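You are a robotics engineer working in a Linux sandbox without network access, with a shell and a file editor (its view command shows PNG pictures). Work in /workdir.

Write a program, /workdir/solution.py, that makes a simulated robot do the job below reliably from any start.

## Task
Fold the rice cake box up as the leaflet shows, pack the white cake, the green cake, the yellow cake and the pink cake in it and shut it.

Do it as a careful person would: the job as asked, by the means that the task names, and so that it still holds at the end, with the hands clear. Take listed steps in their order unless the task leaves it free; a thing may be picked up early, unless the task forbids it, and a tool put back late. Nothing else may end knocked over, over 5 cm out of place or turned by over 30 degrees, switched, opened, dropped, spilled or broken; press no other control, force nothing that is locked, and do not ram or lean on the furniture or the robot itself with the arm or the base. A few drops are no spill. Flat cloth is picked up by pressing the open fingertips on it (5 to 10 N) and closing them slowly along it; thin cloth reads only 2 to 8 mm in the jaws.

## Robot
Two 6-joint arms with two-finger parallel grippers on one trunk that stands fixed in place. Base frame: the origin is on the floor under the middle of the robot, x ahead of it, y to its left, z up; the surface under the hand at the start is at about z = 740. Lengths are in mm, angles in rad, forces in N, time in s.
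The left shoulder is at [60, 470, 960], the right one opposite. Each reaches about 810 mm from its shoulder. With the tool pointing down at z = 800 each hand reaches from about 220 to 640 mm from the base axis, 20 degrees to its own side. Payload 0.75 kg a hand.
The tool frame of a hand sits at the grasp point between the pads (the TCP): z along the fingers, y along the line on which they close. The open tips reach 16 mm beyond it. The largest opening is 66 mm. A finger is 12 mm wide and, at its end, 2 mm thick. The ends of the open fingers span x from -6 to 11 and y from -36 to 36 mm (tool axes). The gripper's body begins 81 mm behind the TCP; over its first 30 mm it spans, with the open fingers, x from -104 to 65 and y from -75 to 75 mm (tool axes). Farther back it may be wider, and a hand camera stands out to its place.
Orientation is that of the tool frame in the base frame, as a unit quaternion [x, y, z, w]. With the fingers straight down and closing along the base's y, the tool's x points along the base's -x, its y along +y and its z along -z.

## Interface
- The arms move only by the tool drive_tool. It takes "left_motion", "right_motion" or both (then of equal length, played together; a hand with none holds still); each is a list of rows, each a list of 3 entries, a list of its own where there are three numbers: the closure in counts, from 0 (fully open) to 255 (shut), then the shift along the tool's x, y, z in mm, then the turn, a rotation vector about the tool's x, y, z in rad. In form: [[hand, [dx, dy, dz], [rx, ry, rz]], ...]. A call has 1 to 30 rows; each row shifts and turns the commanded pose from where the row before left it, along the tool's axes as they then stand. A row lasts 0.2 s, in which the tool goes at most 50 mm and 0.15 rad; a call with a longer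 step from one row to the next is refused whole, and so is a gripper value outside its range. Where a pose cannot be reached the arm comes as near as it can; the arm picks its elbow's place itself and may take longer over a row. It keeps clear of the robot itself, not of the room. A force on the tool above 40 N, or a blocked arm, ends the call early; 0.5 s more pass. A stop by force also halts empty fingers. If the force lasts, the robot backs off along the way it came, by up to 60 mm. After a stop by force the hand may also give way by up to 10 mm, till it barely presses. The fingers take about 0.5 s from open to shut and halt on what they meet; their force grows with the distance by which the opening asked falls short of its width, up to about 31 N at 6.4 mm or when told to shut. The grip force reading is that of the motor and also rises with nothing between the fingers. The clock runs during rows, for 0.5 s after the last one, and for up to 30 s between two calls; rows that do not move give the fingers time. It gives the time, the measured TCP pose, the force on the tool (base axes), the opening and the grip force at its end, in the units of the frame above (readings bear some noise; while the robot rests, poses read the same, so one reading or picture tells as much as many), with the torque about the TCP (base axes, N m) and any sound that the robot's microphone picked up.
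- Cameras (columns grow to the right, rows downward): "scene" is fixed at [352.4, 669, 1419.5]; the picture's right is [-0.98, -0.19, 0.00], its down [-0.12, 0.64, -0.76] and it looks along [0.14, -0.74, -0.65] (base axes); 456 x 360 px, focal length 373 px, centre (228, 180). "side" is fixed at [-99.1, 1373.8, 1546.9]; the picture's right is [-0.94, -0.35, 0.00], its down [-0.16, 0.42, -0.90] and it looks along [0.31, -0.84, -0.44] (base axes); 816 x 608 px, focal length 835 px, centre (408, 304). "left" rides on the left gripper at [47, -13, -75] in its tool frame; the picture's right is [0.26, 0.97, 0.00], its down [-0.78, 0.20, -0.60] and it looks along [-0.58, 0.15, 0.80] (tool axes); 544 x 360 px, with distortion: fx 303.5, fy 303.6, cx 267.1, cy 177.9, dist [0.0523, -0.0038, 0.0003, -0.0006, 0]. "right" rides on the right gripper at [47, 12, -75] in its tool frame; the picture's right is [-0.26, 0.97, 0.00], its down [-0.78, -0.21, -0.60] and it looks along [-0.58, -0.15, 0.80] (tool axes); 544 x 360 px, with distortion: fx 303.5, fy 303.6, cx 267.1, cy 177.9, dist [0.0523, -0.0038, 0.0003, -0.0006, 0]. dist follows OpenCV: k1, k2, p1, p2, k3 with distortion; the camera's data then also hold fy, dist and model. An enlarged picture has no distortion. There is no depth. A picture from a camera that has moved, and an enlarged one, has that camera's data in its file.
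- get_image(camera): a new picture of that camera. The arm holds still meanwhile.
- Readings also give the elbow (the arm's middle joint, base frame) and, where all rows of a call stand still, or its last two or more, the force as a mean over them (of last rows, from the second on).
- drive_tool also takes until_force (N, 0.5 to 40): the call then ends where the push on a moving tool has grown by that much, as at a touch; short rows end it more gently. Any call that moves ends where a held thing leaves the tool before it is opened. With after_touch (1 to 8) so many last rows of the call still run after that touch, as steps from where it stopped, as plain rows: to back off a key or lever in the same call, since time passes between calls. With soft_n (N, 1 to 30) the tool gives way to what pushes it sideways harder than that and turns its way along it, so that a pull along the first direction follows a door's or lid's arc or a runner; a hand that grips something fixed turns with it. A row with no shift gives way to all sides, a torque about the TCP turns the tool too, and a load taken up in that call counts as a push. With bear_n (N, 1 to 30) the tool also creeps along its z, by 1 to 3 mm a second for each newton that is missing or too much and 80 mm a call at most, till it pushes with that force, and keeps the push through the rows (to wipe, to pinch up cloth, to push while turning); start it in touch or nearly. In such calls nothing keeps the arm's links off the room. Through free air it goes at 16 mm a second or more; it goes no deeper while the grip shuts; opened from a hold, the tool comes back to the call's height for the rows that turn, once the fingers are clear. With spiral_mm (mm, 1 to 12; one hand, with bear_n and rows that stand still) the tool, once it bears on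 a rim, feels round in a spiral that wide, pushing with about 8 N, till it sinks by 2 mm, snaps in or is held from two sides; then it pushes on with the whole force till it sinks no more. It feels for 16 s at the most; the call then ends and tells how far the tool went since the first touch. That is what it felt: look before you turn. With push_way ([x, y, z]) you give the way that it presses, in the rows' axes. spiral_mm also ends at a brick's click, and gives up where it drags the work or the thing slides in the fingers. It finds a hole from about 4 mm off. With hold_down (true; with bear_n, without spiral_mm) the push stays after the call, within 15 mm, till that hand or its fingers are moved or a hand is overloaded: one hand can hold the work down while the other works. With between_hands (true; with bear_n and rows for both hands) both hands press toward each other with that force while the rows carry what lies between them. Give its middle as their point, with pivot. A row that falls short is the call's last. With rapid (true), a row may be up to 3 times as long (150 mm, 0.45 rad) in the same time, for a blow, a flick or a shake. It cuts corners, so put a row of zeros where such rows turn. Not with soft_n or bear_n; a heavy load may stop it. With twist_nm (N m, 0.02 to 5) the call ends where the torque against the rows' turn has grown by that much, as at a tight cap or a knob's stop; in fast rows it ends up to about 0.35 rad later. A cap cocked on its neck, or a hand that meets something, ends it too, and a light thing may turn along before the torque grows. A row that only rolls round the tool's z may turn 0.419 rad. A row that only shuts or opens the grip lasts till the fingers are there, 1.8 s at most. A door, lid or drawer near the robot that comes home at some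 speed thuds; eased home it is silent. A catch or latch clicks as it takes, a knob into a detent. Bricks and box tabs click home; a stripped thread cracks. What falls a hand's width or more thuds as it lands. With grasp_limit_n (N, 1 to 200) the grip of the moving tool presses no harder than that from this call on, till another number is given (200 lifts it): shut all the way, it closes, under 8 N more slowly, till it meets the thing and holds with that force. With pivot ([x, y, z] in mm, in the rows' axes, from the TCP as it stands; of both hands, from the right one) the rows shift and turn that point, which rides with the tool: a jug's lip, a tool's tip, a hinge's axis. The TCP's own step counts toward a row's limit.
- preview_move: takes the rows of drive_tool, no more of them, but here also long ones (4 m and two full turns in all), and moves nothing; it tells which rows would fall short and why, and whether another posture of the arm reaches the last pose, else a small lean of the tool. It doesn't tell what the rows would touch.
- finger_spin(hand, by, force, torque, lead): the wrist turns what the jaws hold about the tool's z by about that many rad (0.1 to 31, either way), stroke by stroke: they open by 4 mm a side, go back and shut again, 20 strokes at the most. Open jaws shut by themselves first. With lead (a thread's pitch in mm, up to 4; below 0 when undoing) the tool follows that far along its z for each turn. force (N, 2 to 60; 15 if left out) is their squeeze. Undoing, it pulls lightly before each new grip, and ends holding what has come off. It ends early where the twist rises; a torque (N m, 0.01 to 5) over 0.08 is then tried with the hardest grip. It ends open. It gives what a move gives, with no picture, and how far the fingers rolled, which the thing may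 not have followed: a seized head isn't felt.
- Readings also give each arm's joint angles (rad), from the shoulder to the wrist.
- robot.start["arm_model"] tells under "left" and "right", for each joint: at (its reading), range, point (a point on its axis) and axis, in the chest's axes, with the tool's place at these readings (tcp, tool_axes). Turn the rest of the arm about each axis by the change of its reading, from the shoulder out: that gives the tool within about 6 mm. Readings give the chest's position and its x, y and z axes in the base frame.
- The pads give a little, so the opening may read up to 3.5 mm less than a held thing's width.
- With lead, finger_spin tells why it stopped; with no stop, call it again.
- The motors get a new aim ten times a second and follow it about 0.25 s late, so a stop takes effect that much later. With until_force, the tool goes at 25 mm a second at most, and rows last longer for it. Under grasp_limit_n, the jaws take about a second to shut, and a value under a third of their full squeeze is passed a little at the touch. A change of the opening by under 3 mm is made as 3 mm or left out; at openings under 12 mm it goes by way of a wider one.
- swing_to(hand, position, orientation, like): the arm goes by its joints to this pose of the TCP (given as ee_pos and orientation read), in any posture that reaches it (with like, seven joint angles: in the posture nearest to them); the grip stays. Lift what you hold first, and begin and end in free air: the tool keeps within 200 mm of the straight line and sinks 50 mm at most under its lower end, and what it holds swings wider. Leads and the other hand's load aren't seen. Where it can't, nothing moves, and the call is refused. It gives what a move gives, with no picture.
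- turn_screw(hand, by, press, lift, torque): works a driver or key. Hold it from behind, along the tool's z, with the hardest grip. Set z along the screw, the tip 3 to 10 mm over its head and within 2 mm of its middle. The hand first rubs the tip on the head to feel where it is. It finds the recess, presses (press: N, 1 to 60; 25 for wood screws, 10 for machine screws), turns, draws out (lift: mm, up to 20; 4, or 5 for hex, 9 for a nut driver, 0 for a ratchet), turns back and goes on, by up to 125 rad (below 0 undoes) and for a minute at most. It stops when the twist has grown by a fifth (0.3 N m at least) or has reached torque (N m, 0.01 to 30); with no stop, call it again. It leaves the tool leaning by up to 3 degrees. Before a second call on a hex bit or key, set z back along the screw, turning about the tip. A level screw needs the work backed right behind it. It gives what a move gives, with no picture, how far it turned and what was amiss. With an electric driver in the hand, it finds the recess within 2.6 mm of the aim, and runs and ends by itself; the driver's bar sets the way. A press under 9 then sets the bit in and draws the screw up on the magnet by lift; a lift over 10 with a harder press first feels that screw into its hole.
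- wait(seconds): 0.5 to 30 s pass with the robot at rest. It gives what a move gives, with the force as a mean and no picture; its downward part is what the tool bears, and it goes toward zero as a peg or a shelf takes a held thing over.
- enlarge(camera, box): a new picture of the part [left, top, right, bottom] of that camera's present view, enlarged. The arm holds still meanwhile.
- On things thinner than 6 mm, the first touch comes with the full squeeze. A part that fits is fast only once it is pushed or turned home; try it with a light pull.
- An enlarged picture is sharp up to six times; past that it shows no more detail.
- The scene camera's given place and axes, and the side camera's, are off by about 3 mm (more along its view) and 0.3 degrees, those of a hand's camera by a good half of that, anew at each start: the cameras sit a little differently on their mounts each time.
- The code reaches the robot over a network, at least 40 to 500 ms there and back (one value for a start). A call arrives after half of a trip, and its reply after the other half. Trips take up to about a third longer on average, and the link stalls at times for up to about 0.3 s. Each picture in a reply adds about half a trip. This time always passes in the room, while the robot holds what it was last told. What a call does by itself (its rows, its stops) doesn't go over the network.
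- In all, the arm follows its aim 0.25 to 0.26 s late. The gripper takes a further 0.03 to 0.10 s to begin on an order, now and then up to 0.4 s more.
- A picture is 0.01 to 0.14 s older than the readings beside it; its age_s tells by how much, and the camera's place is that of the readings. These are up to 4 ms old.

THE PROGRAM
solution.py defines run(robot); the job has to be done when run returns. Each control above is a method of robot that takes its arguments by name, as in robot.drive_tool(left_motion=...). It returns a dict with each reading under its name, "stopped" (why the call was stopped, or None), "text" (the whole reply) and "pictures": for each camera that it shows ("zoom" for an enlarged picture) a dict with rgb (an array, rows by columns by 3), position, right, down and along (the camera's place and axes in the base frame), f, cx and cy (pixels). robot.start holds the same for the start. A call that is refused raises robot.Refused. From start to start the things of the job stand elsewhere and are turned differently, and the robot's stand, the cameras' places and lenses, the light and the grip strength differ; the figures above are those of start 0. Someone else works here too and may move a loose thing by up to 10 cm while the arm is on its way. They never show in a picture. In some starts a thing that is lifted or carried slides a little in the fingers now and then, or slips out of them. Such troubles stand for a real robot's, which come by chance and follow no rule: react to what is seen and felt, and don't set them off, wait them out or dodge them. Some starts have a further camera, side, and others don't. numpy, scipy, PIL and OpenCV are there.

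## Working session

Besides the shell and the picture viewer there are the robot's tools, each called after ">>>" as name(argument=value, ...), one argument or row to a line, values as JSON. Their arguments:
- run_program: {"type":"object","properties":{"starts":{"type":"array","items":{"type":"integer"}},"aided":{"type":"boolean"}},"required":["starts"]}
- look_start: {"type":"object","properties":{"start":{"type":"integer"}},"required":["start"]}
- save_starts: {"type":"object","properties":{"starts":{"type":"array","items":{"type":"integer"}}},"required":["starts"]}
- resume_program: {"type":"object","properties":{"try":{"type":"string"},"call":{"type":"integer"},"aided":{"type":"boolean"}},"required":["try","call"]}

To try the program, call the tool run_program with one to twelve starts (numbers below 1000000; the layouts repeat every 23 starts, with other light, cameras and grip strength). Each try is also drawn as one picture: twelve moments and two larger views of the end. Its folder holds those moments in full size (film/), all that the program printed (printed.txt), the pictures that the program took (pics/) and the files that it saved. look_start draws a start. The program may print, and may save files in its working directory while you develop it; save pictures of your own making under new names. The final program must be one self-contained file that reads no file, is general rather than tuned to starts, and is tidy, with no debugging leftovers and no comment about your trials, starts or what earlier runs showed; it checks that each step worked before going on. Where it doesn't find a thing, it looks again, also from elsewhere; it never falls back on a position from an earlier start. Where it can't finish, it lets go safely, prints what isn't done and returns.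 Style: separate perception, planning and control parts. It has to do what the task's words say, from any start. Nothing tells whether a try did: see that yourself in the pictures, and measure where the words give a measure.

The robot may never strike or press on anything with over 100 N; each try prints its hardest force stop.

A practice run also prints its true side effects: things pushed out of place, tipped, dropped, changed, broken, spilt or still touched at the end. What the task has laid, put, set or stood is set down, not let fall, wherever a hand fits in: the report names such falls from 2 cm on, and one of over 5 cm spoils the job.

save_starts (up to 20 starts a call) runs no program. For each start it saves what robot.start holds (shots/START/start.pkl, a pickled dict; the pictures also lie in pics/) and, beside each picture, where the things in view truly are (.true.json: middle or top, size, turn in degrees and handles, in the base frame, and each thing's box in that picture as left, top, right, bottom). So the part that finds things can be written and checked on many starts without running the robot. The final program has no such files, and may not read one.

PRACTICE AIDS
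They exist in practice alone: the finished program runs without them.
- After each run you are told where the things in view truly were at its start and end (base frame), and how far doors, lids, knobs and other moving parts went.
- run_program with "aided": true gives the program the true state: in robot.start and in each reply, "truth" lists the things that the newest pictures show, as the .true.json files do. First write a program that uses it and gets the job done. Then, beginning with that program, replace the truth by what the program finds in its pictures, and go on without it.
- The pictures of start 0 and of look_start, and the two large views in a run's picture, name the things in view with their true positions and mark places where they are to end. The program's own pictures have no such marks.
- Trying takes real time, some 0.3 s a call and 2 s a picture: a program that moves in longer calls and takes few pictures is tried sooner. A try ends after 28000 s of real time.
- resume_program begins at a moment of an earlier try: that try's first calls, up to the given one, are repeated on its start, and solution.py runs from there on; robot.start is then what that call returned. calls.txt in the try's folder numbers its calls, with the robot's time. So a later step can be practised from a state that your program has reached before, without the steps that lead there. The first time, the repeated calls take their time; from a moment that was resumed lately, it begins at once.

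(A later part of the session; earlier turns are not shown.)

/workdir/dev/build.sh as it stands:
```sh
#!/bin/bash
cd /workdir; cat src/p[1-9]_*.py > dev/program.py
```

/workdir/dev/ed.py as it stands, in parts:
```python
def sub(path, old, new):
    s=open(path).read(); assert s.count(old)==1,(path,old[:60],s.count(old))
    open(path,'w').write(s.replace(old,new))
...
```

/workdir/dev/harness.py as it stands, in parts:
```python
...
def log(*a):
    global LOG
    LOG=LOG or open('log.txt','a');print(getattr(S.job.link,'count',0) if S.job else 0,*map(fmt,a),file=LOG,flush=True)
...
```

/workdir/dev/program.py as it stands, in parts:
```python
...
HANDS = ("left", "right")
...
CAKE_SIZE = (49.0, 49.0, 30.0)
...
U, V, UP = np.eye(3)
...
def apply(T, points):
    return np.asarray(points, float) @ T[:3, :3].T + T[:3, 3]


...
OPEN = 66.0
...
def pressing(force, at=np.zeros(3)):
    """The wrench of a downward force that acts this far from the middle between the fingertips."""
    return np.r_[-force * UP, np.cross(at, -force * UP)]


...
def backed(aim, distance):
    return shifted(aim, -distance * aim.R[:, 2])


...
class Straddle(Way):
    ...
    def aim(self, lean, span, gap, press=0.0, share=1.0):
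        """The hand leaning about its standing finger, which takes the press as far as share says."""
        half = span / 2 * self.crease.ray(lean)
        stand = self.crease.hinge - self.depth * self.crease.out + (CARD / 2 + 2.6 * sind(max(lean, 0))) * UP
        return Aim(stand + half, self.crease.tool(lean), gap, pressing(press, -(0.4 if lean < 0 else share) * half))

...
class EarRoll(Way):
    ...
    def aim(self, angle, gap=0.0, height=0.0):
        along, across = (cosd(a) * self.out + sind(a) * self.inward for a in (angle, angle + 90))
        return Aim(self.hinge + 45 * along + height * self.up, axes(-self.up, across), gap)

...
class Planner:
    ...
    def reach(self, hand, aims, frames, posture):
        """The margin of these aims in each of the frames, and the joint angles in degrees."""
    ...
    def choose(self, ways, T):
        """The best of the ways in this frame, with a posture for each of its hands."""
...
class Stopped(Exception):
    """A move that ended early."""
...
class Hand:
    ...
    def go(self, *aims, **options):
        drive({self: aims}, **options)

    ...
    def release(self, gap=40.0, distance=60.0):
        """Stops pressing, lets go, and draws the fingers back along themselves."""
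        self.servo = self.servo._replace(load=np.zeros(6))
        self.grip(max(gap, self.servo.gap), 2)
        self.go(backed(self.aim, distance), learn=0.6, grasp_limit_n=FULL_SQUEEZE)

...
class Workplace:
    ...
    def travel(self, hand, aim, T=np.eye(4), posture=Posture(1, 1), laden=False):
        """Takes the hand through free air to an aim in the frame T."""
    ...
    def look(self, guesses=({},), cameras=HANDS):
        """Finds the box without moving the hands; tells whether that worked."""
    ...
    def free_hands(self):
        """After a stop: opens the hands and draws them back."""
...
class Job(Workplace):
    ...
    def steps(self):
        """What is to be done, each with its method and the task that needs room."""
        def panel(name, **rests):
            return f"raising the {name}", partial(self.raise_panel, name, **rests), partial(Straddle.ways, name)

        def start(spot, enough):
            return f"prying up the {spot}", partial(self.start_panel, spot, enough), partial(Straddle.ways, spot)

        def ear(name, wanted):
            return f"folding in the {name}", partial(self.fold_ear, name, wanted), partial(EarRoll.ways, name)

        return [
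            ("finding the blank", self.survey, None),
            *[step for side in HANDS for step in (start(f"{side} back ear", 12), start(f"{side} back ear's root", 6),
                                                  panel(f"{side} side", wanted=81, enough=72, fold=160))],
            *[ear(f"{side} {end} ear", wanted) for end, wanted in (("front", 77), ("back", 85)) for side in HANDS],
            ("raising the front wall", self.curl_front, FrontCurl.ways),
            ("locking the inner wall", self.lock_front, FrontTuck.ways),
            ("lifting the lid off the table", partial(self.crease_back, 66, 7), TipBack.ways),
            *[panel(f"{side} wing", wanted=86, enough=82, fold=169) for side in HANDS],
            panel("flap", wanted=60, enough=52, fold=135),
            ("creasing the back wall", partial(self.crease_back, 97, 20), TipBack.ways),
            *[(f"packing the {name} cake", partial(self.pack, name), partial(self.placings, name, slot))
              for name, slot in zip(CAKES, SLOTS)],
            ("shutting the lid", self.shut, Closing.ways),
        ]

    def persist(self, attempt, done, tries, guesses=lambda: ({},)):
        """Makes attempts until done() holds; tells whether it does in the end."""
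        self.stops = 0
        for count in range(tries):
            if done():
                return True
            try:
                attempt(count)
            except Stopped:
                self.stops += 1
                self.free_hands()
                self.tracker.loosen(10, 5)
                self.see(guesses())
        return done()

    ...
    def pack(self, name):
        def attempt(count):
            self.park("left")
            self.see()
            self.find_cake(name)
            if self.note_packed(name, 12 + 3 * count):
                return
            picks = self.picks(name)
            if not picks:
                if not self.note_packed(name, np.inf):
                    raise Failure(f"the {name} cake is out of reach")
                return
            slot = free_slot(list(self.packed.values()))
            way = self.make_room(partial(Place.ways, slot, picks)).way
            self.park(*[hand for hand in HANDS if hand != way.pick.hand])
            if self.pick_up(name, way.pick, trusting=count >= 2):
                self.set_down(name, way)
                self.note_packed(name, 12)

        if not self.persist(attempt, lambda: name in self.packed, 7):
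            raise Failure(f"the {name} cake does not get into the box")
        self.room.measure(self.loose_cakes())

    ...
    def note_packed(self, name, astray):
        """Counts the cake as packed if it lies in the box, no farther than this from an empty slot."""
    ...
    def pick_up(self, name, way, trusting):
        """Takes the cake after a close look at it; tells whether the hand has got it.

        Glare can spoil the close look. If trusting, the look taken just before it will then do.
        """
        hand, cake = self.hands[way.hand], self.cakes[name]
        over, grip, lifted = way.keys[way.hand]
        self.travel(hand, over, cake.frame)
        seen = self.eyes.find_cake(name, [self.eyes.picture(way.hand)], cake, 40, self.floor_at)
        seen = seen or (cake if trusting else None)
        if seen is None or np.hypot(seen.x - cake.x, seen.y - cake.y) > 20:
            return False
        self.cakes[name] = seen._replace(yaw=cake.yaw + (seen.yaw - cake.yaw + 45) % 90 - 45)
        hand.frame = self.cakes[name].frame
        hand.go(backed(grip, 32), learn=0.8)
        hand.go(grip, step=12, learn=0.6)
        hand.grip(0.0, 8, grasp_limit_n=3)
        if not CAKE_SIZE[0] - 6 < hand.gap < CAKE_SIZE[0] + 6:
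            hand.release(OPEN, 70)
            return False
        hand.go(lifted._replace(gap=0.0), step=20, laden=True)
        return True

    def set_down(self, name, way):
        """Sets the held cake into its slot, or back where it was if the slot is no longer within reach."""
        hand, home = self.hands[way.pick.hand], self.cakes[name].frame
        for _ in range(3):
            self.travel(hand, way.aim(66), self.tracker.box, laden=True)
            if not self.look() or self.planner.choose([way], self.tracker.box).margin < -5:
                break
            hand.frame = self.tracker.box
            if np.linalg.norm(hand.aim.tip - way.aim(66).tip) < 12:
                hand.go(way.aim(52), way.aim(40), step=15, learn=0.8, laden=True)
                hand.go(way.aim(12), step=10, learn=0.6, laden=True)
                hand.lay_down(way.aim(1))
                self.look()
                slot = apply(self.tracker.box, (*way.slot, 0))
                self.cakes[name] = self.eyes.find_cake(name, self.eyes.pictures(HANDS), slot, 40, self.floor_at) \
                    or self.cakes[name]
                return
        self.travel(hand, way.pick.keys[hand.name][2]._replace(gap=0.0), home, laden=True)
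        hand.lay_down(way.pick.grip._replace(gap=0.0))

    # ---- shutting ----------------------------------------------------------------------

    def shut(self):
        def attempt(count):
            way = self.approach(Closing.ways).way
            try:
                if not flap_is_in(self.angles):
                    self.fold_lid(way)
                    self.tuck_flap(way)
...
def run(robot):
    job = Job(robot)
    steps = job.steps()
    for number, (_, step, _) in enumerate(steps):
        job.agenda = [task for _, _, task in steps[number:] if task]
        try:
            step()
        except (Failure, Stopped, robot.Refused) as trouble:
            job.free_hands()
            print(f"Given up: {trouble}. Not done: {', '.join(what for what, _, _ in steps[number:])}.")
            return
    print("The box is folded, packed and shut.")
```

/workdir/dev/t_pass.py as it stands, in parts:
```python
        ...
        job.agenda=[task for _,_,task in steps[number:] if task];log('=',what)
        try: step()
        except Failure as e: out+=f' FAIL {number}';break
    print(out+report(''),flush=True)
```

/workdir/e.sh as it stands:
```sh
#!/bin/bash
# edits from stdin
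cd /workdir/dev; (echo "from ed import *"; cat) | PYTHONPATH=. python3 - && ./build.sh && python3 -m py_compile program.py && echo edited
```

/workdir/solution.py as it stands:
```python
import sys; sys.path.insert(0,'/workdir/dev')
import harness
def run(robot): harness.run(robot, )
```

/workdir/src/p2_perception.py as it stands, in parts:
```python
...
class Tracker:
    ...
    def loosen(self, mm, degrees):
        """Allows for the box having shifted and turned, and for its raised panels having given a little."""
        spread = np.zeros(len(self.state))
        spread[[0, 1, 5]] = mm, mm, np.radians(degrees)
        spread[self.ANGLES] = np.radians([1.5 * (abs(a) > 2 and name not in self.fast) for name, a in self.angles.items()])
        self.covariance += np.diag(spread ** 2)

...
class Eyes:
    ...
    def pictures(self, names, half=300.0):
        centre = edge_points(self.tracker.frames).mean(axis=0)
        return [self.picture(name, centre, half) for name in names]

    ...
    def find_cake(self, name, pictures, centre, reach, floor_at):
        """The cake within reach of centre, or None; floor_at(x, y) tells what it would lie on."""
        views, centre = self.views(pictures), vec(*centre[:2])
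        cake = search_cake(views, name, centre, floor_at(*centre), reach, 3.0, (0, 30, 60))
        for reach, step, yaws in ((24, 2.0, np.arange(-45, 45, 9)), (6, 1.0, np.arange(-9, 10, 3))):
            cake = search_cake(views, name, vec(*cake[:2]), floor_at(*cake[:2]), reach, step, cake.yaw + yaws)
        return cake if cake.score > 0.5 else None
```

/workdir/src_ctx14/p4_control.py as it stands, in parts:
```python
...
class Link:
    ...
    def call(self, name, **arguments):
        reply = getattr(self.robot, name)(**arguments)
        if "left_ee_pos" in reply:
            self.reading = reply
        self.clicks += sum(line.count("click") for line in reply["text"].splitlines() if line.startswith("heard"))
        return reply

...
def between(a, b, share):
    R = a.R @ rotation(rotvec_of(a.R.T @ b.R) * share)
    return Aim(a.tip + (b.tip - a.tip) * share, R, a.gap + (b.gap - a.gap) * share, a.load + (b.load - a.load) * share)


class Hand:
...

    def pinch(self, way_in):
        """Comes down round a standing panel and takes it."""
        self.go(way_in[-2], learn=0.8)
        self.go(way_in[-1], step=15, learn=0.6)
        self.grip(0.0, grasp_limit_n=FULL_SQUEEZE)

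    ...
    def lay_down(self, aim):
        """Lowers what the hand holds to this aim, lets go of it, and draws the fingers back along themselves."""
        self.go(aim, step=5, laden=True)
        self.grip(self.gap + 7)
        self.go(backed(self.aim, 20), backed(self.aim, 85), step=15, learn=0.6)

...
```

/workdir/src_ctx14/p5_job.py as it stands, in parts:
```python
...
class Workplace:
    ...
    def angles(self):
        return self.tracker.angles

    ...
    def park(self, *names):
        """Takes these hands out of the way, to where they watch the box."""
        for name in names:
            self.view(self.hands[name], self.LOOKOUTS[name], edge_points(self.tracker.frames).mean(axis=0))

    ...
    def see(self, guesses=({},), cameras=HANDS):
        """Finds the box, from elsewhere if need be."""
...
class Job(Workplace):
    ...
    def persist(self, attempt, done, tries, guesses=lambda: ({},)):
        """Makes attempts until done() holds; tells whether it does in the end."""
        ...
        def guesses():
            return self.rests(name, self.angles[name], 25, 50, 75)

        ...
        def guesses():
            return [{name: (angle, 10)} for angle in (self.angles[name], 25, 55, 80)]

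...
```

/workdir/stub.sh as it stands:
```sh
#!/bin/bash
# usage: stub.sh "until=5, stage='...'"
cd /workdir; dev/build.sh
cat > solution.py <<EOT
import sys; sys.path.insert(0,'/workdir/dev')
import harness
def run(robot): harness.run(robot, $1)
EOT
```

```bash
cd /workdir; sed -n '/===== 17/,/===== 18/p' runs/088_start59/log.txt | cut -c1-170; sed -n '/===== 22/,$p' runs/088_start59/log.txt | cut -c1-170 | head -30; for r in runs/083_* runs/088_*; do echo -n "$r "; sed -n '/===== 13/,/===== 14/p;/===== 17/,/===== 18/p' $r/log.txt | grep -E "^[0-9]+ (look \S+ \S+,|=====|reach Ear)" | grep -oE "== 1[37]|B=[0-9-]+\([0-9-]+\)|EarRoll" | tr '\n' ' '; echo; done
```

```text
575 ===== 17 creasing the back wall t=1172 cpu=79
575 route [334 237 54] -> [320 111 78] 10 1s
575 reach Slide m=22 l-1+1
578 look lr 197/310 [334 237 54] err[-1.0 0.0 -0.0]
581 gripped l A/B [-74 9.1 26.8] [-82 9.1 26.6] gap 8.4 F [0.3 -0.2 2.3] q [55, 23, 117, -3, 38, 23] 32.6
587 look lr 136/234 [320 110 77] err[-1.0 1.0 -0.0]
587 reach TipBack m=22 l-1+1
590 look lr 135/198 [320 110 77] err[-1.0 1.0 -0.0] wR=97
593 gripped l A/B [-73 9.6 26.2] [-81 9.7 26.2] gap 8.4 F [3.1 2.3 3.3] q [63, 41, 82, -1, 55, 52] 33.3
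599 look lr 134/226,136/212,124/244 [320 108 77] err[-1.0 -0.0 -0.0] B=7(32)
599 reach EarRoll m=8 l-1+1
602 look lr 144/290 [319 108 77] err[-2.0 -0.0 -0.0] B=8(32) beL=85(86)
605 gripped l A/B [83 41 32] [81 41 32] gap 1.9 F [1.7 2.0 4.3] q [50, 22, 118, 0, 39, 44] 33.0
611 LOST lr 106/284,92/283,105/285,103/284,92/283,106/284 [319 108 77] err[9.0 6.0 6.0] B=8(32)
613 look lrSCSI 467/726,438/716,467/726 [309 102 72] err[-1.0 -0.0 1.0] B=31(32) Fl=69 wR=94(94)
613 reach EarRoll m=22 l-1+1
616 look lr 150/237 [309 102 71] err[-1.0 0.0 0.0]
619 gripped l A/B [81 -42 30] [79 -42 30] gap 1.9 F [-0.4 -2.1 3.2] q [45, 32, 98, 0, 48, 27] 32.9
625 look lr 174/250,157/244,170/250,170/250,157/244,170/250 [312 88 79] err[-2.0 -0.0 1.0] beR=84(84)
625 reach TipBack m=22 l-1+1
628 look lr 138/259 [312 88 79] err[-2.0 -0.0 1.0]
631 gripped l A/B [-74 9.7 26.7] [-82 9.6 26.7] gap 8.4 F [-2.9 -1.1 5.3] q [64, 44, 77, 0, 58, 56] 32.7
637 look lr 149/257,142/224,148/258 [314 89 79] err[-2.0 0.0 -0.0] B=13(35) wR=90
637 route [314 89 79] -> [328 89 67] 3 1s
637 reach Slide m=22 l-1+1
640 look lr 138/214 [314 89 79] err[-2.0 0.0 -0.0] B=14(35)
643 gripped l A/B [-75 10.3 25.3] [-83 10.3 25.2] gap 8.4 F [-2.4 -2.1 4.6] q [65, 45, 75, -1, 59, 57] 33.3
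649 look lr 126/249 [330 90 67] err[-0.0 -0.0 0.0] B=14(35) beR=86(88)
649 reach EarRoll m=22 l-1+1
652 look lr 137/247 [330 90 68] err[-0.0 -0.0 1.0] B=16(35) L=3(-1)
655 gripped l A/B [84 40 30] [82 40 30] gap 1.9 F [-0.3 -3.7 7.0] q [49, 26, 111, -1, 42, 33] 32.8
661 look lr 130/244,119/244,130/248,127/246,118/244,130/250 [320 85 64] err[0.0 -1.0 1.0] B=18(34) L=3(-1) wR=93(94)
661 reach EarRoll m=22 l-1+1
664 LOST lr 114/265 [320 85 64] err[0.0 -1.0 1.0] B=18(34) L=3(-1)
666 look lrSCSI 513/776,319/752 [319 86 63] err[-1.0 -0.0 0.0] B=33(34)
669 gripped l A/B [82 -43 31] [80 -43 31] gap 1.9 F [0.3 -2.1 2.2] q [46, 37, 89, -1, 52, 19] 32.9
675 look lr 163/243,150/250,166/260,162/243,146/237,164/260 [320 73 69] err[-2.0 -1.0 0.0]
675 reach TipBack m=22 l-1+1
678 look lr 134/256 [319 74 69] err[-3.0 -0.0 0.0]
681 gripped l A/B [-74 10.9 27.0] [-83 10.9 27.0] gap 8.4 F [-2.6 -0.7 6.0] q [65, 45, 75, -1, 58, 47] 32.8
687 look lr 127/242,119/200,128/240 [322 74 69] err[-3.0 -0.0 0.0] B=6(36)
687 reach EarRoll m=19 l-1+1
690 look lr 127/277 [322 74 69] err[-3.0 -0.0 0.0] B=5(36)
693 gripped l A/B [82 40 32] [80 40 32] gap 1.9 F [-0.3 -1.6 3.3] q [52, 26, 109, -1, 42, 37] 33.1
699 LOST lr 117/270,104/265,116/273,116/270,104/269,116/271 [322 74 69] err[7.0 5.0 5.0] B=5(36)
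701 LOST lrSCSI 334/810,302/804,334/810 [314 70 65] err[-1.0 1.0 1.0] B=5(36)
704 LOST lr 24/538,22/536,23/537 [322 74 69] err[15.0 -30 -4.0] B=5(34) L=1(-2) wL=85(78)
706 look lrSCSI 426/930,402/924,423/930 [305 104 73] err[-2.0 -0.0 0.0] B=12(34) L=1(-2) beL=89(88) wL=88(78)
706 reach EarRoll m=22 l-1+1
709 LOST lr 112/251 [305 104 73] err[-2.0 -0.0 0.0] B=12(34) L=1(-2) wL=88(78)
711 LOST lrSCSI 292/686 [305 104 73] err[-2.0 -0.0 0.0] B=12(34) L=1(-2) wL=88(78)
715 look lr 216/432 [305 104 73] err[-2.0 -0.0 0.0] B=12(32) L=2(-2) wL=88(78) wR=90(94)
715 NOT AS PLANNED
715 reach EarRoll m=22 l-1+1
719 LOST lr 116/262 [305 104 73] err[-2.0 -0.0 0.0] B=12(32) L=2(-2) wL=88(78) wR=90(94)
721 LOST lrSCSI 304/701 [305 104 73] err[-2.0 -0.0 0.0] B=12(32) L=2(-2) wL=88(78) wR=90(94)
725 look lr 220/434 [305 104 73] err[-2.0 -0.0 0.0] B=12(32) L=2(-2) wL=88(78) wR=90(94)
725 NOT AS PLANNED
725 reach EarRoll m=22 l-1+1
729 look lr 116/238 [305 104 73] err[-2.0 -0.0 0.0] B=12(32) L=2(-2) wL=88(78) wR=90(94)
732 gripped l A/B [81 -39 28.9] [79 -39 28.9] gap 1.9 F [0.1 2.9 2.1] q [45, 31, 101, -1, 47, 30] 33.2
738 look lr 121/268,108/264,118/269,121/268,108/264,122/268 [314 95 79] err[-3.0 -0.0 -0.0] B=15(33) L=1(-2) wL=87(78) wR=87(94)
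738 reach TipBack m=22 l-1+1
741 look lr 128/230 [314 95 79] err[-3.0 0.0 -0.0] B=15(33)
744 gripped l A/B [-74 9.3 26.9] [-83 9.3 26.9] gap 8.4 F [-3.5 -2.2 4.6] q [64, 43, 78, 0, 57, 55] 33.5
750 look lr 142/258,132/232,129/256 [313 95 80] err[-4.0 0.0 1.0] B=36(37) wL=82 wR=90
750 ===== 18 packing the white cake t=1503 cpu=114
844 ===== 22 shutting the lid t=1688 cpu=122
844 route [312 97 80] -> [340 97 62] 4 1s
844 reach Slide m=22 l-1+1
848 look lr 172/269 [312 97 80] err[-3.0 1.0 1.0]
851 gripped l A/B [-74 10.1 26.0] [-82 10.0 25.8] gap 8.4 F [0.4 0.1 5.0] q [64, 43, 77, -1, 58, 57] 33.4
857 look lr 156/252 [341 97 62] err[-1.0 1.0 -0.0] wR=91
857 reach Closing m=22 l+1+1 r+1-1
860 swing right [48 10.0 0.0 114 -90 -36 -9.0] [48 11.0 115 -91 -36 -8.0]
864 look lrSC 322/414 [341 96 62] err[-1.0 0.0 0.0] wR=95
871 look lrSC 85/255,130/274,83/256,130/274 [345 92 59] err[-3.0 -1.0 1.0] B=91(91) L=41(40) beL=86(107) beR=89(107)
881 swing right [20.0 -2.0 0.0 145 115 72 19.0] [20.0 -2.0 145 115 72 19.0]
885 LOST lrSC 77/624,94/562,102/586,140/623,93/631,88/798,86/632,91/562,105/546,129/624,92/658,90/774 [345 92 59] err[31 98 -4.0] L=41(24) Fl=66(74) wL=79(73)
886 look lrSCSI 389/756,368/734,306/726,470/834,613/910,480/985 [313 -6.9 63] err[-1.0 -1.0 0.0] B=46 L=24(24) Fl=75(74) wL=75(73) wR=91
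886 route [313 -6.9 63] -> [341 91 57] 8 2s
886 reach Slide m=22 r+1+1
890 look lr 142/209 [313 -7.3 63] err[-1.0 -1.0 0.0]
893 gripped r A/B [-76 11.3 26.7] [-84 11.3 26.5] gap 8.4 F [2.7 -0.4 7.1] q [61, 33, 97, 3, 49, -92] 33.0
899 look lr 140/204 [343 86 57] err[-1.0 -0.0 0.0]
899 reach Closing m=22 l+1+1 r+1-1
902 swing right [50 8.0 0.0 119 -82 -32 -13.0] [50 9.0 119 -81 -32 -13.0]
906 look lrSC 239/320 [342 87 57] err[-2.0 1.0 0.0]
913 LOST lrSC 60/230,116/260 [342 87 57] err[-8.0 4.0 2.0] B=45(91) L=23(41) beL=87(98) beR=90(98)
914 look lrSCSI 155/414,228/484 [348 82 55] err[-2.0 -1.0 0.0] B=91(91) L=41(41) beL=87(100) beR=89(101)
924 swing right [20.0 -3.0 0.0 145 115 71 20.0] [21.0 -2.0 145 114 71 20.0]
928 LOST lrSC 42/544,46/558,100/546,90/559,60/652,54/828,67/610,72/539,98/580,102/549,96/659,96/765 [348 82 55] err[33 102 -6.0] L=41(26)
929 look lrSCSI 360/710,334/696,278/709,409/778,596/878,452/1012 [314 -20.7 62] err[-1.0 -1.0 1.0] B=45 L=26(26) wR=90(94)
929 route [314 -20.7 62] -> [342 91 56] 9 2s
929 reach Slide m=22 r+1+1
933 look lr 122/202 [313 -20.5 61] err[-2.0 -1.0 0.0]
936 gripped r A/B [-75 9.8 25.4] [-84 9.8 25.2] gap 8.4 F [1.2 -1.2 3.5] q [61, 32, 100, 2, 47, -90] 32.3
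runs/083_start46 == 13 B=12(14) == 17 B=30(29) 
runs/083_start47 == 13 B=3(-1) B=4(0) == 17 B=12(1) B=10(2) B=15(3) B=12(4) 
runs/083_start48 == 13 B=2(0) B=6(1) == 17 B=10(6) B=10(5) B=11(5) 
runs/083_start49 
runs/083_start50 == 13 == 17 B=38(31) 
runs/083_start51 == 13 B=3(-0) B=4(1) == 17 B=6(3) 
runs/083_start52 == 13 B=2(0) B=5(2) == 17 B=8(7) 
runs/083_start53 == 13 B=14(15) == 17 B=32(31) 
runs/083_start54 == 13 B=14(16) == 17 
runs/083_start55 == 13 B=14(12) 
runs/083_start56 
runs/083_start57 == 13 B=6(3) == 17 B=29(21) 
runs/088_start58 == 13 == 17 B=32(31) 
runs/088_start59 == 13 B=16(19) == 17 B=7(32) EarRoll B=31(32) EarRoll B=13(35) EarRoll B=18(34) EarRoll B=33(34) B=6(36) EarRoll B=12(34) EarRoll EarRoll EarRoll B=15(33) B=36(37) 
runs/088_start60 == 13 B=18(20) == 17 B=31(32) 
runs/088_start61 == 13 B=17(20) == 17 B=30(31) 
runs/088_start62 == 13 B=18(19) == 17 B=31(31) 
runs/088_start63 == 13 == 17 B=28(32) 
runs/088_start64 == 13 B=17(20) == 17 B=33(32) 
runs/088_start65 == 13 == 17 B=31(31) 
runs/088_start66 == 13 B=16(18) == 17 B=6(31) EarRoll B=8(31) EarRoll B=10(31) B=10(34) EarRoll B=15(34) EarRoll B=16(34) B=36(36) 
runs/088_start67 == 13 B=15(18) == 17 B=14(31) EarRoll B=27(30) EarRoll B=32(30) 
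runs/088_start68 == 13 B=17(20) == 17 B=12(32) EarRoll B=16(32) EarRoll B=23(31) 
runs/088_start70 == 13 B=17(20) == 17 
```

```bash
cd /workdir; for r in runs/088_* runs/08[4-7]_*; do echo -n "$r "; sed -n '/===== 14/,/===== 22/p' $r/log.txt | grep -oE "wL=[0-9]+\([0-9]+\)" | tail -1 | tr '\n' ' ';  sed -n '/===== 14/,/===== 22/p' $r/log.txt | grep -oE "wR=[0-9]+\([0-9]+\)" | tail -1 | tr '\n' ' '; sed -n '/===== 22/,$p' $r/log.txt | grep -oE " (B|L)=[0-9]+\([0-9]+\)|END" | head -8| tr -d '\n'; echo; done; sed -n 1,60p src/p1_model.py
```

```text
runs/088_start58 wL=93(93) wR=84(85)  B=90(90) L=61(60) B=94(90) L=83(92) B=94(90) L=84(92) B=91(90) L=93(93)
runs/088_start59 wL=78(78) wR=87(94)  B=91(91) L=41(40) L=41(24) L=24(24) B=45(91) L=23(41) B=91(91) L=41(41)
runs/088_start60 wL=94(95) wR=93(92)  B=91(90) L=61(62) L=87(91)END
runs/088_start61 wL=88(91) wR=93(93)  B=91(90) L=61(62) B=88(87) L=89(92)END
runs/088_start62 wL=93(94) wR=92(92)  B=92(90) L=60(61) L=93(92)END
runs/088_start63 wL=88(91) wR=88(93)  B=31(32) B=90(90) L=63(63) B=91(87) L=85(92) B=92(87) L=86(92) B=92(88)
runs/088_start64 wL=93(93) wR=89(89) 
runs/088_start65 wL=93(93) wR=92(91)  B=92(90) L=60(61) B=89(87)END
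runs/088_start66 wL=90(90) wR=90(93)  B=92(90) L=59(61) B=89(87)END
runs/088_start67 wL=96(96) wR=91(92)  B=91(90) L=65(65) L=93(93)END
runs/088_start68 wL=87(86) wR=90(93)  B=90(90) L=62(61) L=93(93)END
runs/088_start70 wL=94(93) wR=92(92)  B=28(31) B=91(90) L=59(60) B=91(87) B=91(87) L=85(92) B=92(88) B=92(88)
runs/084_start47 
runs/085_start54 
runs/086_start54 
runs/087_start54 
"""Folds the rice cake box, packs the four cakes into it and shuts the lid.

Lengths are in mm, forces in N and angles in degrees, except joint angles, which are in rad.
The box frame has u towards the lid, v to the left of that and z up from the table.

Parts: models of the box and the arms, perception, planning, control, and the job itself.
"""
import itertools
import re
from collections import namedtuple
from contextlib import suppress
from functools import partial

import cv2
import numpy as np
from scipy import ndimage
from scipy.spatial import cKDTree
from scipy.spatial.transform import Rotation

TABLE = 740.0
HANDS = ("left", "right")
CAKES = ("white", "green", "yellow", "pink")
CAKE_SIZE = (49.0, 49.0, 30.0)
BOARD_THICKNESS = 12.0


class Failure(Exception):
    """A step that cannot be done."""


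# ======================================================================================
# Geometry
# ======================================================================================

U, V, UP = np.eye(3)


def vec(*x):
    return np.array(x, float)


def unit(v):
    return v / (np.linalg.norm(v, axis=-1, keepdims=True) + 1e-12)


def dot(a, b):
    return np.sum(a * b, axis=-1)


def sind(a):
    return np.sin(np.radians(a))


def cosd(a):
    return np.cos(np.radians(a))


def rotation(rotvec):
    return cv2.Rodrigues(np.asarray(rotvec, float))[0]
```

```bash
cd /workdir; for s in 58 63 70; do sed -n '/===== 22/,$p' runs/088_start$s/log.txt | grep -E "look lrSC|END|GIVEN|STOP" | cut -c1-200; echo; done
```

```text
830 look lrSC 287/335 [330 182 55] err[1.0 -1.0 0.0] T=81(73) I=99(106) Fl=67(69) beL=90 wR=86(85)
837 look lrSC 76/146,74/146 [329 182 55] err[0.0 -1.0 0.0] T=81(73) I=99(106) B=90(90) L=61(60) beR=86(90)
851 look lrSC 370/512,403/586,226/582,251/648,298/677,296/712 [325 176 56] err[0.0 -2.0 0.0] T=81(73) I=99(105) B=94(90) L=83(92) Fl=89(88) beR=84(90)
858 look lrSC 136/262 [327 176 57] err[2.0 -2.0 1.0] T=81(73) I=99(105) B=94(90) L=84(92) beR=84(90)
869 look lrSC 357/492,386/576,227/568,249/640,260/622,290/703 [325 177 56] err[-0.0 -1.0 0.0] T=81(73) I=99(105) B=91(90) L=93(93) beR=84(90)
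869 END t=1385 cpu=110

873 look lrSC 292/364 [333 151 62] err[1.0 -1.0 0.0] beL=90 beR=85
880 look lrSC 98/158,102/169 [334 152 63] err[1.0 -3.0 -0.0] B=90(90) L=63(63) beR=86(90)
894 look lrSC 308/429,326/474,201/544,211/546,230/556,247/650 [330 147 62] err[1.0 -3.0 0.0] B=91(87) L=85(92) Fl=89(88) beR=85(89)
901 look lrSC 130/258 [330 147 62] err[1.0 -3.0 0.0] B=92(87) L=86(92) beR=83(89)
912 look lrSC 296/421,326/473,193/530,200/538,214/574,241/650 [330 148 62] err[1.0 -2.0 0.0] B=92(88) L=85(94) beR=83(89)
919 look lrSC 136/262 [329 148 62] err[-0.0 -2.0 0.0] B=92(88) L=85(94) beR=83(89)
930 look lrSC 302/420,314/466,190/532,210/538,222/548,243/648 [330 148 62] err[1.0 -2.0 0.0] B=91(88) L=93(94) beR=83(89)
930 END t=1669 cpu=120

691 look lrSC 146/252 [333 74 63] err[1.0 -1.0 -0.0] L=2(-1)
698 look lrSC 116/154,116/154 [335 76 63] err[1.0 -1.0 -0.0] B=91(90) L=59(60) beL=86(90) beR=86(90)
712 look lrSC 313/510,338/562,218/616,183/629,188/578,260/727,311/510,334/558,218/614,178/620,190/565,265/735 [329 68 62] err[1.0 -1.0 0.0] B=91(87) L=85 Fl=89(87) beL=84(89) beR=84
719 look lrSC 124/268 [329 68 62] err[1.0 -1.0 -0.0] B=91(87) L=85(92) beL=84(89)
730 look lrSC 320/521,341/564,224/604,194/558,204/585,246/713 [329 68 62] err[1.0 -1.0 0.0] B=92(88) Fl=89(85) beL=83(89)
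737 look lrSC 126/267 [329 68 62] err[1.0 -1.0 -0.0] B=92(88) L=85(95) Fl=89(85) beL=83(89) beR=83(89)
748 look lrSC 330/521,342/563,222/596,192/557,196/565,262/722 [329 68 62] err[1.0 -1.0 0.0] B=91(88) L=93 beL=83(89)
748 END t=1246 cpu=91
```

```bash
cd /workdir/runs/088_start70; ls v07[01]*; python3 - <<'E'
import cv2,numpy as np
ims=[]
for f,box in(('v0710_left.jpg',None),('v0711_right.jpg',None),('v0712_scene.jpg',None)):
    im=cv2.imread(f);red=np.argwhere((im[...,2]>200)&(im[...,1]<80)&(im[...,0]<80));c=red.mean(0).astype(int)
    y,x=np.clip(c[0],100,im.shape[0]-100),np.clip(c[1],120,im.shape[1]-120)
    ims.append(cv2.resize(im[y-100:y+100,x-120:x+120],None,fx=2.2,fy=2.2,interpolation=cv2.INTER_CUBIC))
cv2.imwrite('/tmp/m.png',np.hstack(ims))
E
```

```text
v0710_left.jpg
v0711_right.jpg
v0712_scene.jpg
v0717_left.jpg
v0718_right.jpg
v0719_scene.jpg
```

View /tmp/m.png

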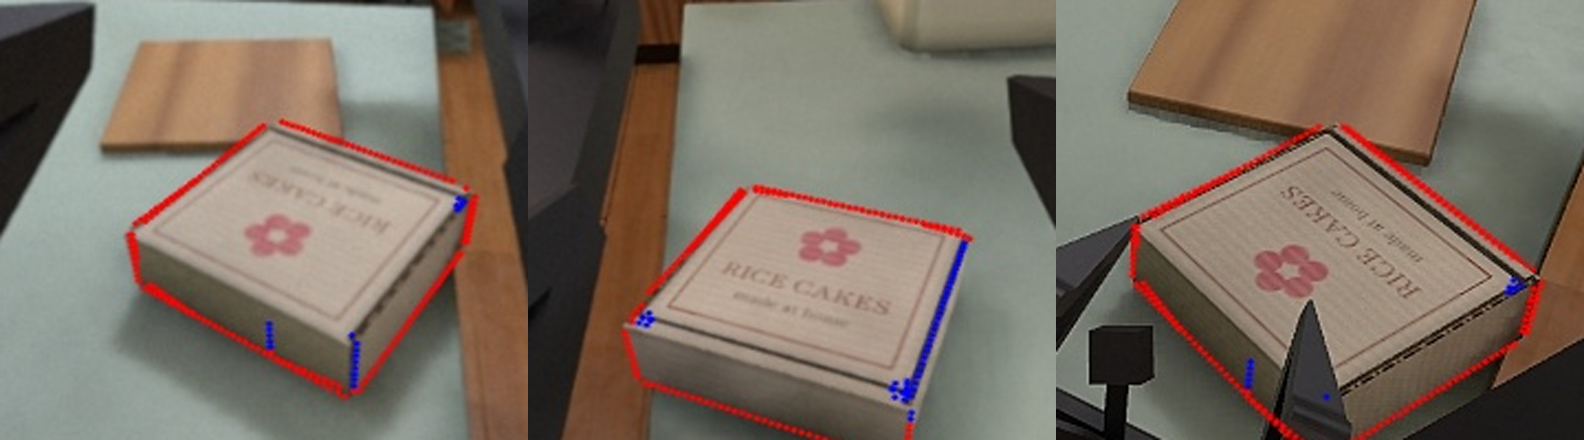

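```bash
cd /workdir; ./e.sh <<'E'
sub(p5,'self.angles["back"] + self.angles["lid"] > 177','self.angles["back"] + self.angles["lid"] > 173')
sub(p5,'''            hand.release()
            self.tracker.loosen(8, 3)
            self.see(guesses())

        if not self.persist(attempt, lambda: self.angles["back"] >= enough''','''            hand.release()
            self.tracker.loosen(8, 3)
            self.park(hand.name)
            self.see(guesses(), (*HANDS, *self.eyes.fixed))

        if not self.persist(attempt, lambda: self.angles["back"] >= enough''')
sub(p5,'''                     (*HANDS, "scene")):
            left.frame = right.frame = self.tracker.box
''','''                     (*HANDS, "scene")):
            left.frame = right.frame = self.tracker.box
        if self.angles["back"] + self.angles["lid"] < 138:
            raise Stopped("the lid jams")
''')
sub(p5,'''        left.go(*way.away, step=15)
        right.go(backed(right.aim, 25)''','''        left.go(*way.away, step=15)
        right.go(right.aim._replace(load=pressing(4)), hold=2)
        right.go(right.aim._replace(load=pressing(0)), backed(right.aim, 25)''')
sub(p5,'backed(right.aim, 25), backed(right.aim, 100), step=15)','backed(right.aim, 25), backed(right.aim, 100), step=15)')
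E
grep -n "def press_lid" -A12 src/p5_job.py; cat dev/ed.py
```

```text
edited
565:    def press_lid(self, way):
566-        left, right = self.hands.values()
567-        if right.aim.tip[0] < -100:
568-            right.go(way.pressing[0], learn=0.6)
569-        right.go(*way.pressing[1:], step=6, hold=2)
570-        left.go(*way.away, step=15)
571-        right.go(right.aim._replace(load=pressing(4)), hold=2)
572-        right.go(right.aim._replace(load=pressing(0)), backed(right.aim, 25), backed(right.aim, 100), step=15)
573-
574-
575-def run(robot):
576-    job = Job(robot)
577-    steps = job.steps()
def sub(path, old, new):
    s=open(path).read(); assert s.count(old)==1,(path,old[:60],s.count(old))
    open(path,'w').write(s.replace(old,new))
def between(path, a, b, new):
    s=open(path).read(); assert s.count(a)==1,(a,s.count(a)); i=s.index(a); j=s.index(b,i) if b else len(s)
    open(path,'w').write(s[:i]+new+s[j:])
p1,p2,p3,p4,p5=[f'/workdir/src/{n}.py' for n in('p1_model','p2_perception','p3_planning','p4_control','p5_job')]
```

```bash
cd /workdir; ./e.sh <<'E'
sub(p5,'''        right.go(right.aim._replace(load=pressing(0)), backed(right.aim, 25), backed(right.aim, 100), step=15)
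''','''        right.release(OPEN, 100)
''')
sub(p4,'''        reply = getattr(self.robot, name)(**arguments)
''','''        try:
            reply = getattr(self.robot, name)(**arguments)
        except self.robot.Refused as refusal:
            raise Stopped(refusal) from refusal
''')
sub(p5,'''                self.set_down(name, way)
                self.note_packed(name, 12)
''','''                try:
                    self.set_down(name, way)
                finally:
                    self.put_back(name, way.pick)
                self.note_packed(name, 12)
''')
sub(p5,'''        hand.grip(0.0, 8, grasp_limit_n=3)
        if not CAKE_SIZE[0] - 6 < hand.gap < CAKE_SIZE[0] + 6:
''','''        if not hand.closes_on(CAKE_SIZE[0]):
''')
sub(p4,'''    def pinch(self, way_in):
''','''    def closes_on(self, width):
        """Shuts the fingers gently; tells whether something this wide is between them."""
        self.grip(0.0, 8, grasp_limit_n=3)
        return abs(self.gap - width) < 6

    def pinch(self, way_in):
''')
between(p5,'    def set_down(self, name, way):','    # ---- shutting','''    def set_down(self, name, way):
        """Sets the held cake into its slot, if that is still within reach."""
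        hand = self.hands[way.pick.hand]
        for _ in range(3):
            self.travel(hand, way.aim(66), self.tracker.box, laden=True)
            if not self.look() or self.planner.choose([way], self.tracker.box).margin < -5:
                return
            hand.frame = self.tracker.box
            if np.linalg.norm(hand.aim.tip - way.aim(66).tip) < 12:
                hand.go(way.aim(52), way.aim(40), step=15, learn=0.8, laden=True)
                hand.go(way.aim(12), step=10, learn=0.6, laden=True)
                hand.lay_down(way.aim(1))
                self.look()
                slot = apply(self.tracker.box, (*way.slot, 0))
                seen = self.eyes.find_cake(name, self.eyes.pictures(HANDS), slot, 40, self.floor_at)
                self.cakes[name] = seen or self.cakes[name]
                return

    def put_back(self, name, way):
        """Sets the cake down where it was taken from, if the hand still holds it."""
        hand = self.hands[way.hand]
        _, grip, lifted = (aim._replace(gap=0.0) for aim in way.keys[way.hand])
        if hand.servo.gap == 0 and hand.closes_on(CAKE_SIZE[0]):
            self.travel(hand, lifted, self.cakes[name].frame, laden=True)
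            hand.lay_down(grip)

''')
sub(p5,'''    def persist(self, attempt, done, tries, guesses=lambda: ({},)):
''','''    def carry_out(self, step):
        """Does a step, and starts it over once if it fails; gives what went wrong in the end, or None."""
        for _ in range(2):
            try:
                return step()
            except (Failure, Stopped) as trouble:
                reason = str(trouble)
                self.free_hands()
        return reason

    def persist(self, attempt, done, tries, guesses=lambda: ({},)):
''')
between(p5,'''        try:
            step()
        except (Failure, Stopped, robot.Refused)''','''    print("The box is folded''','''        trouble = job.carry_out(step)
        if trouble:
            print(f"Given up: {trouble}. Not done: {', '.join(what for what, _, _ in steps[number:])}.")
            return
''')
sub(p5,'(("front", 77), ("back", 85))','(("front", 77), ("back", 86))')
h='/workdir/dev/harness.py'
sub(h,'''        try: step()
        except (Failure,Stopped,robot.Refused) as trouble:
            log('GIVEN UP',trouble);job.free_hands();print('GIVEN UP at',number,trouble);return
''','''        def logged():
            try: step()
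            except (Failure,Stopped) as trouble: log('TROUBLE',trouble);raise
        try:
            trouble=job.carry_out(logged)
            if trouble: log('GIVEN UP',trouble);print('GIVEN UP at',number,trouble);return
''')
E
grep -n "lay_down" -A5 src/p4_control.py | head -12; grep -h "GIVEN UP" runs/0[5-8]*/log.txt | cut -d' ' -f2- | sort | uniq -c; cd dev; python3 t_pass.py 088_start66
```

```text
edited
145:    def lay_down(self, aim):
146-        """Lowers what the hand holds to this aim, lets go of it, and draws the fingers back along themselves."""
147-        self.go(aim, step=5, laden=True)
148-        self.grip(self.gap + 7)
149-        self.go(backed(self.aim, 20), backed(self.aim, 85), step=15, learn=0.6)
150-
      1 GIVEN UP out of reach
      3 GIVEN UP the back wall does not take a crease
      1 GIVEN UP the box cannot be found
      1 GIVEN UP the box does not stay in its place
      2 GIVEN UP the box is out of reach
      1 GIVEN UP the flap does not stay up
      1 GIVEN UP the green cake does not get into the box
      1 GIVEN UP the inner wall does not click in
      1 GIVEN UP the left side does not stay up
      1 GIVEN UP the lid does not stay shut
      1 GIVEN UP the right side does not stay up
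      1 GIVEN UP the white cake does not get into the box
      2 GIVEN UP the yellow cake does not get into the box
      1 GIVEN UP there is no place within reach to work on the box
088_start66 tour[4, 4] own  146 stand   32 low  123 far  552 roll  117 n  652 | own  135 stand   21 low   -5 far  679 roll  150 n 3622 |
```

```bash
cd /workdir; ./e.sh <<'E'
sub(p5,'        if trouble:\n','        if trouble is not None:\n')
E
./stub.sh ""
```

```text
edited
```

>>> run_program(
  starts=[92,93,94,95,96,97,98,99,100,101,102,103],
  aided=true,
)

```text
start 92: the program ran to its end; ended at 1422 s after 803 calls; force stops 1, the hardest at 40 N; side effects: none; picture: runs/089_start92/film.png
truly, at the start (base frame, mm): rice cake box middle [314.0, 114.0, 741.0], turned -113.0 degrees; white cake middle [425.0, -285.0, 767.0], turned 56.0 degrees; rice cake box inside top [315.0, 113.0, 743.0], turned -113.0 degrees; green cake middle [476.0, -204.0, 767.0], turned 64.0 degrees; yellow cake middle [344.0, -234.0, 767.0], turned 52.0 degrees; pink cake middle [395.0, -153.0, 767.0], turned 60.0 degrees; rice cake box back wall middle [412.0, 72.0, 741.0], turned to -0.0 degrees (shut 90.0, open 0.0); rice cake box right side middle [270.0, 12.0, 741.0], turned to 0.0 degrees (shut 90.0, open 0.0); rice cake box right back ear middle [367.0, -30.0, 741.0], turned to 0.0 degrees (shut 90.0, open 0.0); cake board middle [410.0, -219.0, 746.0], turned 58.0 degrees; rice cake box left side middle [357.0, 216.0, 741.0], turned to 0.0 degrees (shut 90.0, open 0.0); rice cake box left back ear middle [455.0, 174.0, 741.0], turned to 0.0 degrees (shut 90.0, open 0.0); rice cake box front wall middle [216.0, 156.0, 741.0], turned to -0.0 degrees (shut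 90.0, open 0.0); rice cake box lid middle [504.0, 32.0, 741.0], turned to 0.0 degrees (shut 90.0, open 0.0); rice cake box right front ear middle [171.0, 54.0, 741.0], turned to -0.0 degrees (shut 90.0, open 0.0); rice cake box right lid wing middle [468.0, -62.0, 741.0], turned to 0.0 degrees (shut 90.0, open 0.0)
truly, at the end (base frame, mm): rice cake box middle [338.0, 64.0, 741.0], turned -25.0 degrees; white cake middle [324.0, 116.0, 758.0], turned 153.0 degrees; rice cake box inside top [339.0, 66.0, 743.0], turned -25.0 degrees; green cake middle [296.0, 58.0, 758.0], turned 155.0 degrees; yellow cake middle [384.0, 84.0, 758.0], turned 153.0 degrees; pink cake middle [359.0, 29.0, 758.0], turned 155.0 degrees; rice cake box wall top middle [305.0, -7.0, 791.0], turned to 79.8 degrees (shut 90.0, open 0.0); cake board middle [410.0, -219.0, 746.0], turned 58.0 degrees; rice cake box right front ear middle [357.0, -31.0, 766.0], turned to 89.6 degrees (shut 90.0, open 0.0); rice cake box front wall middle [303.0, -10.0, 766.0], turned to 89.5 degrees (shut 90.0, open 0.0); rice cake box inner wall middle [306.0, -3.0, 768.0], turned to 99.2 degrees (shut 90.0, open 0.0); rice cake box lid flap middle [308.0, 0.0, 764.0], turned to 87.5 degrees (shut 90.0, open 0.0); rice cake box left back ear middle [318.0, 161.0, 766.0], turned to 89.6 degrees (shut 90.0, open 0.0); rice cake box left front ear middle [253.0, 18.0, 766.0], turned to 89.6 degrees (shut 90.0, open 0.0); rice cake box back wall middle [373.0, 138.0, 766.0], turned to 89.7 degrees (shut 90.0, open 0.0); rice cake box lid middle [340.0, 69.0, 787.0], turned to 92.7 degrees (shut 90.0, open 0.0)
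truly, parts that move: rice cake box back wall turns from 90 (shut) to 0 (open) degrees: -0 at the start, -8.2 to 90.6 on the way, 89.7 at the end; rice cake box right side turns from 90 (shut) to 0 (open) degrees: 0 at the start, 0 to 144.5 on the way, 89.5 at the end; rice cake box right back ear turns from 90 (shut) to 0 (open) degrees: 0 at the start, -21.6 to 161.2 on the way, 89.7 at the end; rice cake box left side turns from 90 (shut) to 0 (open) degrees: 0 at the start, -0.2 to 147.5 on the way, 89.4 at the end; rice cake box left back ear turns from 90 (shut) to 0 (open) degrees: 0 at the start, -30 to 161 on the way, 89.6 at the end; rice cake box front wall turns from 90 (shut) to 0 (open) degrees: -0 at the start, -0 to 90.5 on the way, 89.5 at the end; rice cake box lid turns from 90 (shut) to 0 (open) degrees: 0 at the start, -1.7 to 92.7 on the way, 92.7 at the end; rice cake box right front ear turns from 90 (shut) to 0 (open) degrees: -0 at the start, -20.6 to 157.9 on the way, 89.6 at the end
END

start 93: the program ran to its end; ended at 1487 s after 806 calls; force stops 0; side effects: none; picture: runs/089_start93/film.png
truly, at the start (base frame, mm): rice cake box middle [379.0, 185.0, 741.0], turned -81.0 degrees; white cake middle [490.0, -224.0, 767.0], turned 96.0 degrees; rice cake box inside top [380.0, 185.0, 743.0], turned -81.0 degrees; green cake middle [477.0, -129.0, 767.0], turned 104.0 degrees; yellow cake middle [395.0, -237.0, 767.0], turned 92.0 degrees; pink cake middle [381.0, -142.0, 767.0], turned 100.0 degrees; rice cake box right front ear middle [290.0, 59.0, 741.0], turned to -0.0 degrees (shut 90.0, open 0.0); rice cake box right side middle [396.0, 75.0, 741.0], turned to 0.0 degrees (shut 90.0, open 0.0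); rice cake box front wall middle [274.0, 169.0, 741.0], turned to -0.0 degrees (shut 90.0, open 0.0); cake board middle [436.0, -183.0, 746.0], turned 98.0 degrees; rice cake box wall top middle [246.0, 164.0, 741.0], turned to -0.0 degrees (shut 90.0, open 0.0); rice cake box inner wall middle [219.0, 160.0, 741.0], turned to -0.0 degrees (shut 90.0, open 0.0); rice cake box right back ear middle [500.0, 92.0, 741.0], turned to 0.0 degrees (shut 90.0, open 0.0); rice cake box back wall middle [484.0, 202.0, 741.0], turned to -0.0 degrees (shut 90.0, open 0.0); rice cake box left front ear middle [255.0, 278.0, 741.0], turned to -0.0 degrees (shut 90.0, open 0.0); rice cake box left side middle [362.0, 295.0, 741.0], turned to 0.0 degrees (shut 90.0, open 0.0)
truly, at the end (base frame, mm): rice cake box middle [336.0, 90.0, 741.0], turned -27.0 degrees; white cake middle [321.0, 138.0, 758.0], turned 153.0 degrees; rice cake box inside top [337.0, 92.0, 743.0], turned -27.0 degrees; green cake middle [291.0, 81.0, 758.0], turned 154.0 degrees; yellow cake middle [382.0, 109.0, 758.0], turned -116.0 degrees; pink cake middle [353.0, 51.0, 758.0], turned 153.0 degrees; rice cake box left back ear middle [319.0, 187.0, 766.0], turned to 89.5 degrees (shut 90.0, open 0.0); cake board middle [436.0, -183.0, 746.0], turned 98.0 degrees; rice cake box wall top middle [300.0, 20.0, 791.0], turned to 79.3 degrees (shut 90.0, open 0.0); rice cake box right front ear middle [351.0, -6.0, 766.0], turned to 89.6 degrees (shut 90.0, open 0.0); rice cake box back wall middle [374.0, 164.0, 766.0], turned to 87.4 degrees (shut 90.0, open 0.0); rice cake box left lid wing middle [264.0, 131.0, 772.0], turned to 87.8 degrees (shut 90.0, open 0.0); rice cake box front wall middle [298.0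, 17.0, 766.0], turned to 89.5 degrees (shut 90.0, open 0.0); rice cake box inner wall middle [302.0, 24.0, 768.0], turned to 99.7 degrees (shut 90.0, open 0.0); rice cake box lid flap middle [304.0, 28.0, 771.0], turned to 87.2 degrees (shut 90.0, open 0.0); rice cake box left side middle [259.0, 130.0, 766.0], turned to 89.5 degrees (shut 90.0, open 0.0)
truly, parts that move: rice cake box right front ear turns from 90 (shut) to 0 (open) degrees: -0 at the start, -16.9 to 160.9 on the way, 89.6 at the end; rice cake box right side turns from 90 (shut) to 0 (open) degrees: 0 at the start, 0 to 143.5 on the way, 89.5 at the end; rice cake box front wall turns from 90 (shut) to 0 (open) degrees: -0 at the start, -0.1 to 90.6 on the way, 89.5 at the end; rice cake box wall top turns from 90 (shut) to 0 (open) degrees: -0 at the start, -0 to 97.1 on the way, 79.3 at the end; rice cake box inner wall turns from 90 (shut) to 0 (open) degrees: -0 at the start, -0.1 to 108.9 on the way, 99.7 at the end; rice cake box right back ear turns from 90 (shut) to 0 (open) degrees: 0 at the start, -19 to 160.7 on the way, 90.2 at the end; rice cake box back wall turns from 90 (shut) to 0 (open) degrees: -0 at the start, -8.9 to 90.6 on the way, 87.4 at the end; rice cake box left front ear turns from 90 (shut) to 0 (open) degrees: -0 at the start, -33.1 to 159.8 on the way, 89.6 at the end
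END

start 94: the program ran to its end; ended at 1747 s after 943 calls; force stops 4, the hardest at 40 N; side effects: none; picture: runs/089_start94/film.png
truly, at the start (base frame, mm): rice cake box middle [321.0, 239.0, 741.0], turned -89.0 degrees; white cake middle [445.0, -125.0, 767.0], turned 112.0 degrees; rice cake box inside top [323.0, 239.0, 743.0], turned -89.0 degrees; green cake middle [406.0, -37.0, 767.0], turned 120.0 degrees; yellow cake middle [357.0, -164.0, 767.0], turned 108.0 degrees; pink cake middle [318.0, -76.0, 767.0], turned 116.0 degrees; rice cake box left back ear middle [424.0, 352.0, 741.0], turned to 0.0 degrees (shut 90.0, open 0.0); rice cake box back wall middle [427.0, 241.0, 741.0], turned to -0.0 degrees (shut 90.0, open 0.0); rice cake box left side middle [318.0, 350.0, 741.0], turned to 0.0 degrees (shut 90.0, open 0.0); rice cake box left lid wing middle [529.0, 345.0, 741.0], turned to 0.0 degrees (shut 90.0, open 0.0); rice cake box lid middle [528.0, 244.0, 741.0], turned to 0.0 degrees (shut 90.0, open 0.0); rice cake box right back ear middle [429.0, 130.0, 741.0], turned to 0.0 degrees (shut 90.0, open 0.0); rice cake box right side middle [324.0, 127.0, 741.0], turned to 0.0 degrees (shut 90.0, open 0.0); rice cake box front wall middle [215.0, 236.0, 741.0], turned to -0.0 degrees (shut 90.0, open 0.0); rice cake box right lid wing middle [534.0, 143.0, 741.0], turned to 0.0 degrees (shut 90.0, open 0.0); rice cake box left front ear middle [211.0, 347.0, 741.0], turned to -0.0 degrees (shut 90.0, open 0.0)
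truly, at the end (base frame, mm): rice cake box middle [325.0, 165.0, 741.0], turned -27.0 degrees; white cake middle [313.0, 214.0, 758.0], turned 65.0 degrees; rice cake box inside top [326.0, 166.0, 743.0], turned -27.0 degrees; green cake middle [281.0, 159.0, 758.0], turned 153.0 degrees; yellow cake middle [374.0, 180.0, 758.0], turned -116.0 degrees; pink cake middle [347.0, 130.0, 758.0], turned -117.0 degrees; rice cake box left back ear middle [308.0, 262.0, 766.0], turned to 89.4 degrees (shut 90.0, open 0.0); rice cake box back wall middle [363.0, 239.0, 766.0], turned to 87.4 degrees (shut 90.0, open 0.0); rice cake box left lid wing middle [255.0, 205.0, 772.0], turned to 92.5 degrees (shut 90.0, open 0.0); rice cake box lid middle [329.0, 171.0, 791.0], turned to 92.5 degrees (shut 90.0, open 0.0); rice cake box left side middle [248.0, 204.0, 766.0], turned to 89.5 degrees (shut 90.0, open 0.0); cake board middle [382.0, -103.0, 746.0], turned 113.0 degrees; rice cake box right back ear middle [414.0, 208.0, 766.0], turned to 89.4 degrees (shut 90.0, open 0.0); rice cake box wall top middle [290.0, 95.0, 791.0], turned to 80.1 degrees (shut 90.0, open 0.0); rice cake box left front ear middle [239.0, 121.0, 766.0], turned to 89.6 degrees (shut 90.0, open 0.0); rice cake box right lid wing middle [399.0, 132.0, 772.0], turned to 93.6 degrees (shut 90.0, open 0.0)
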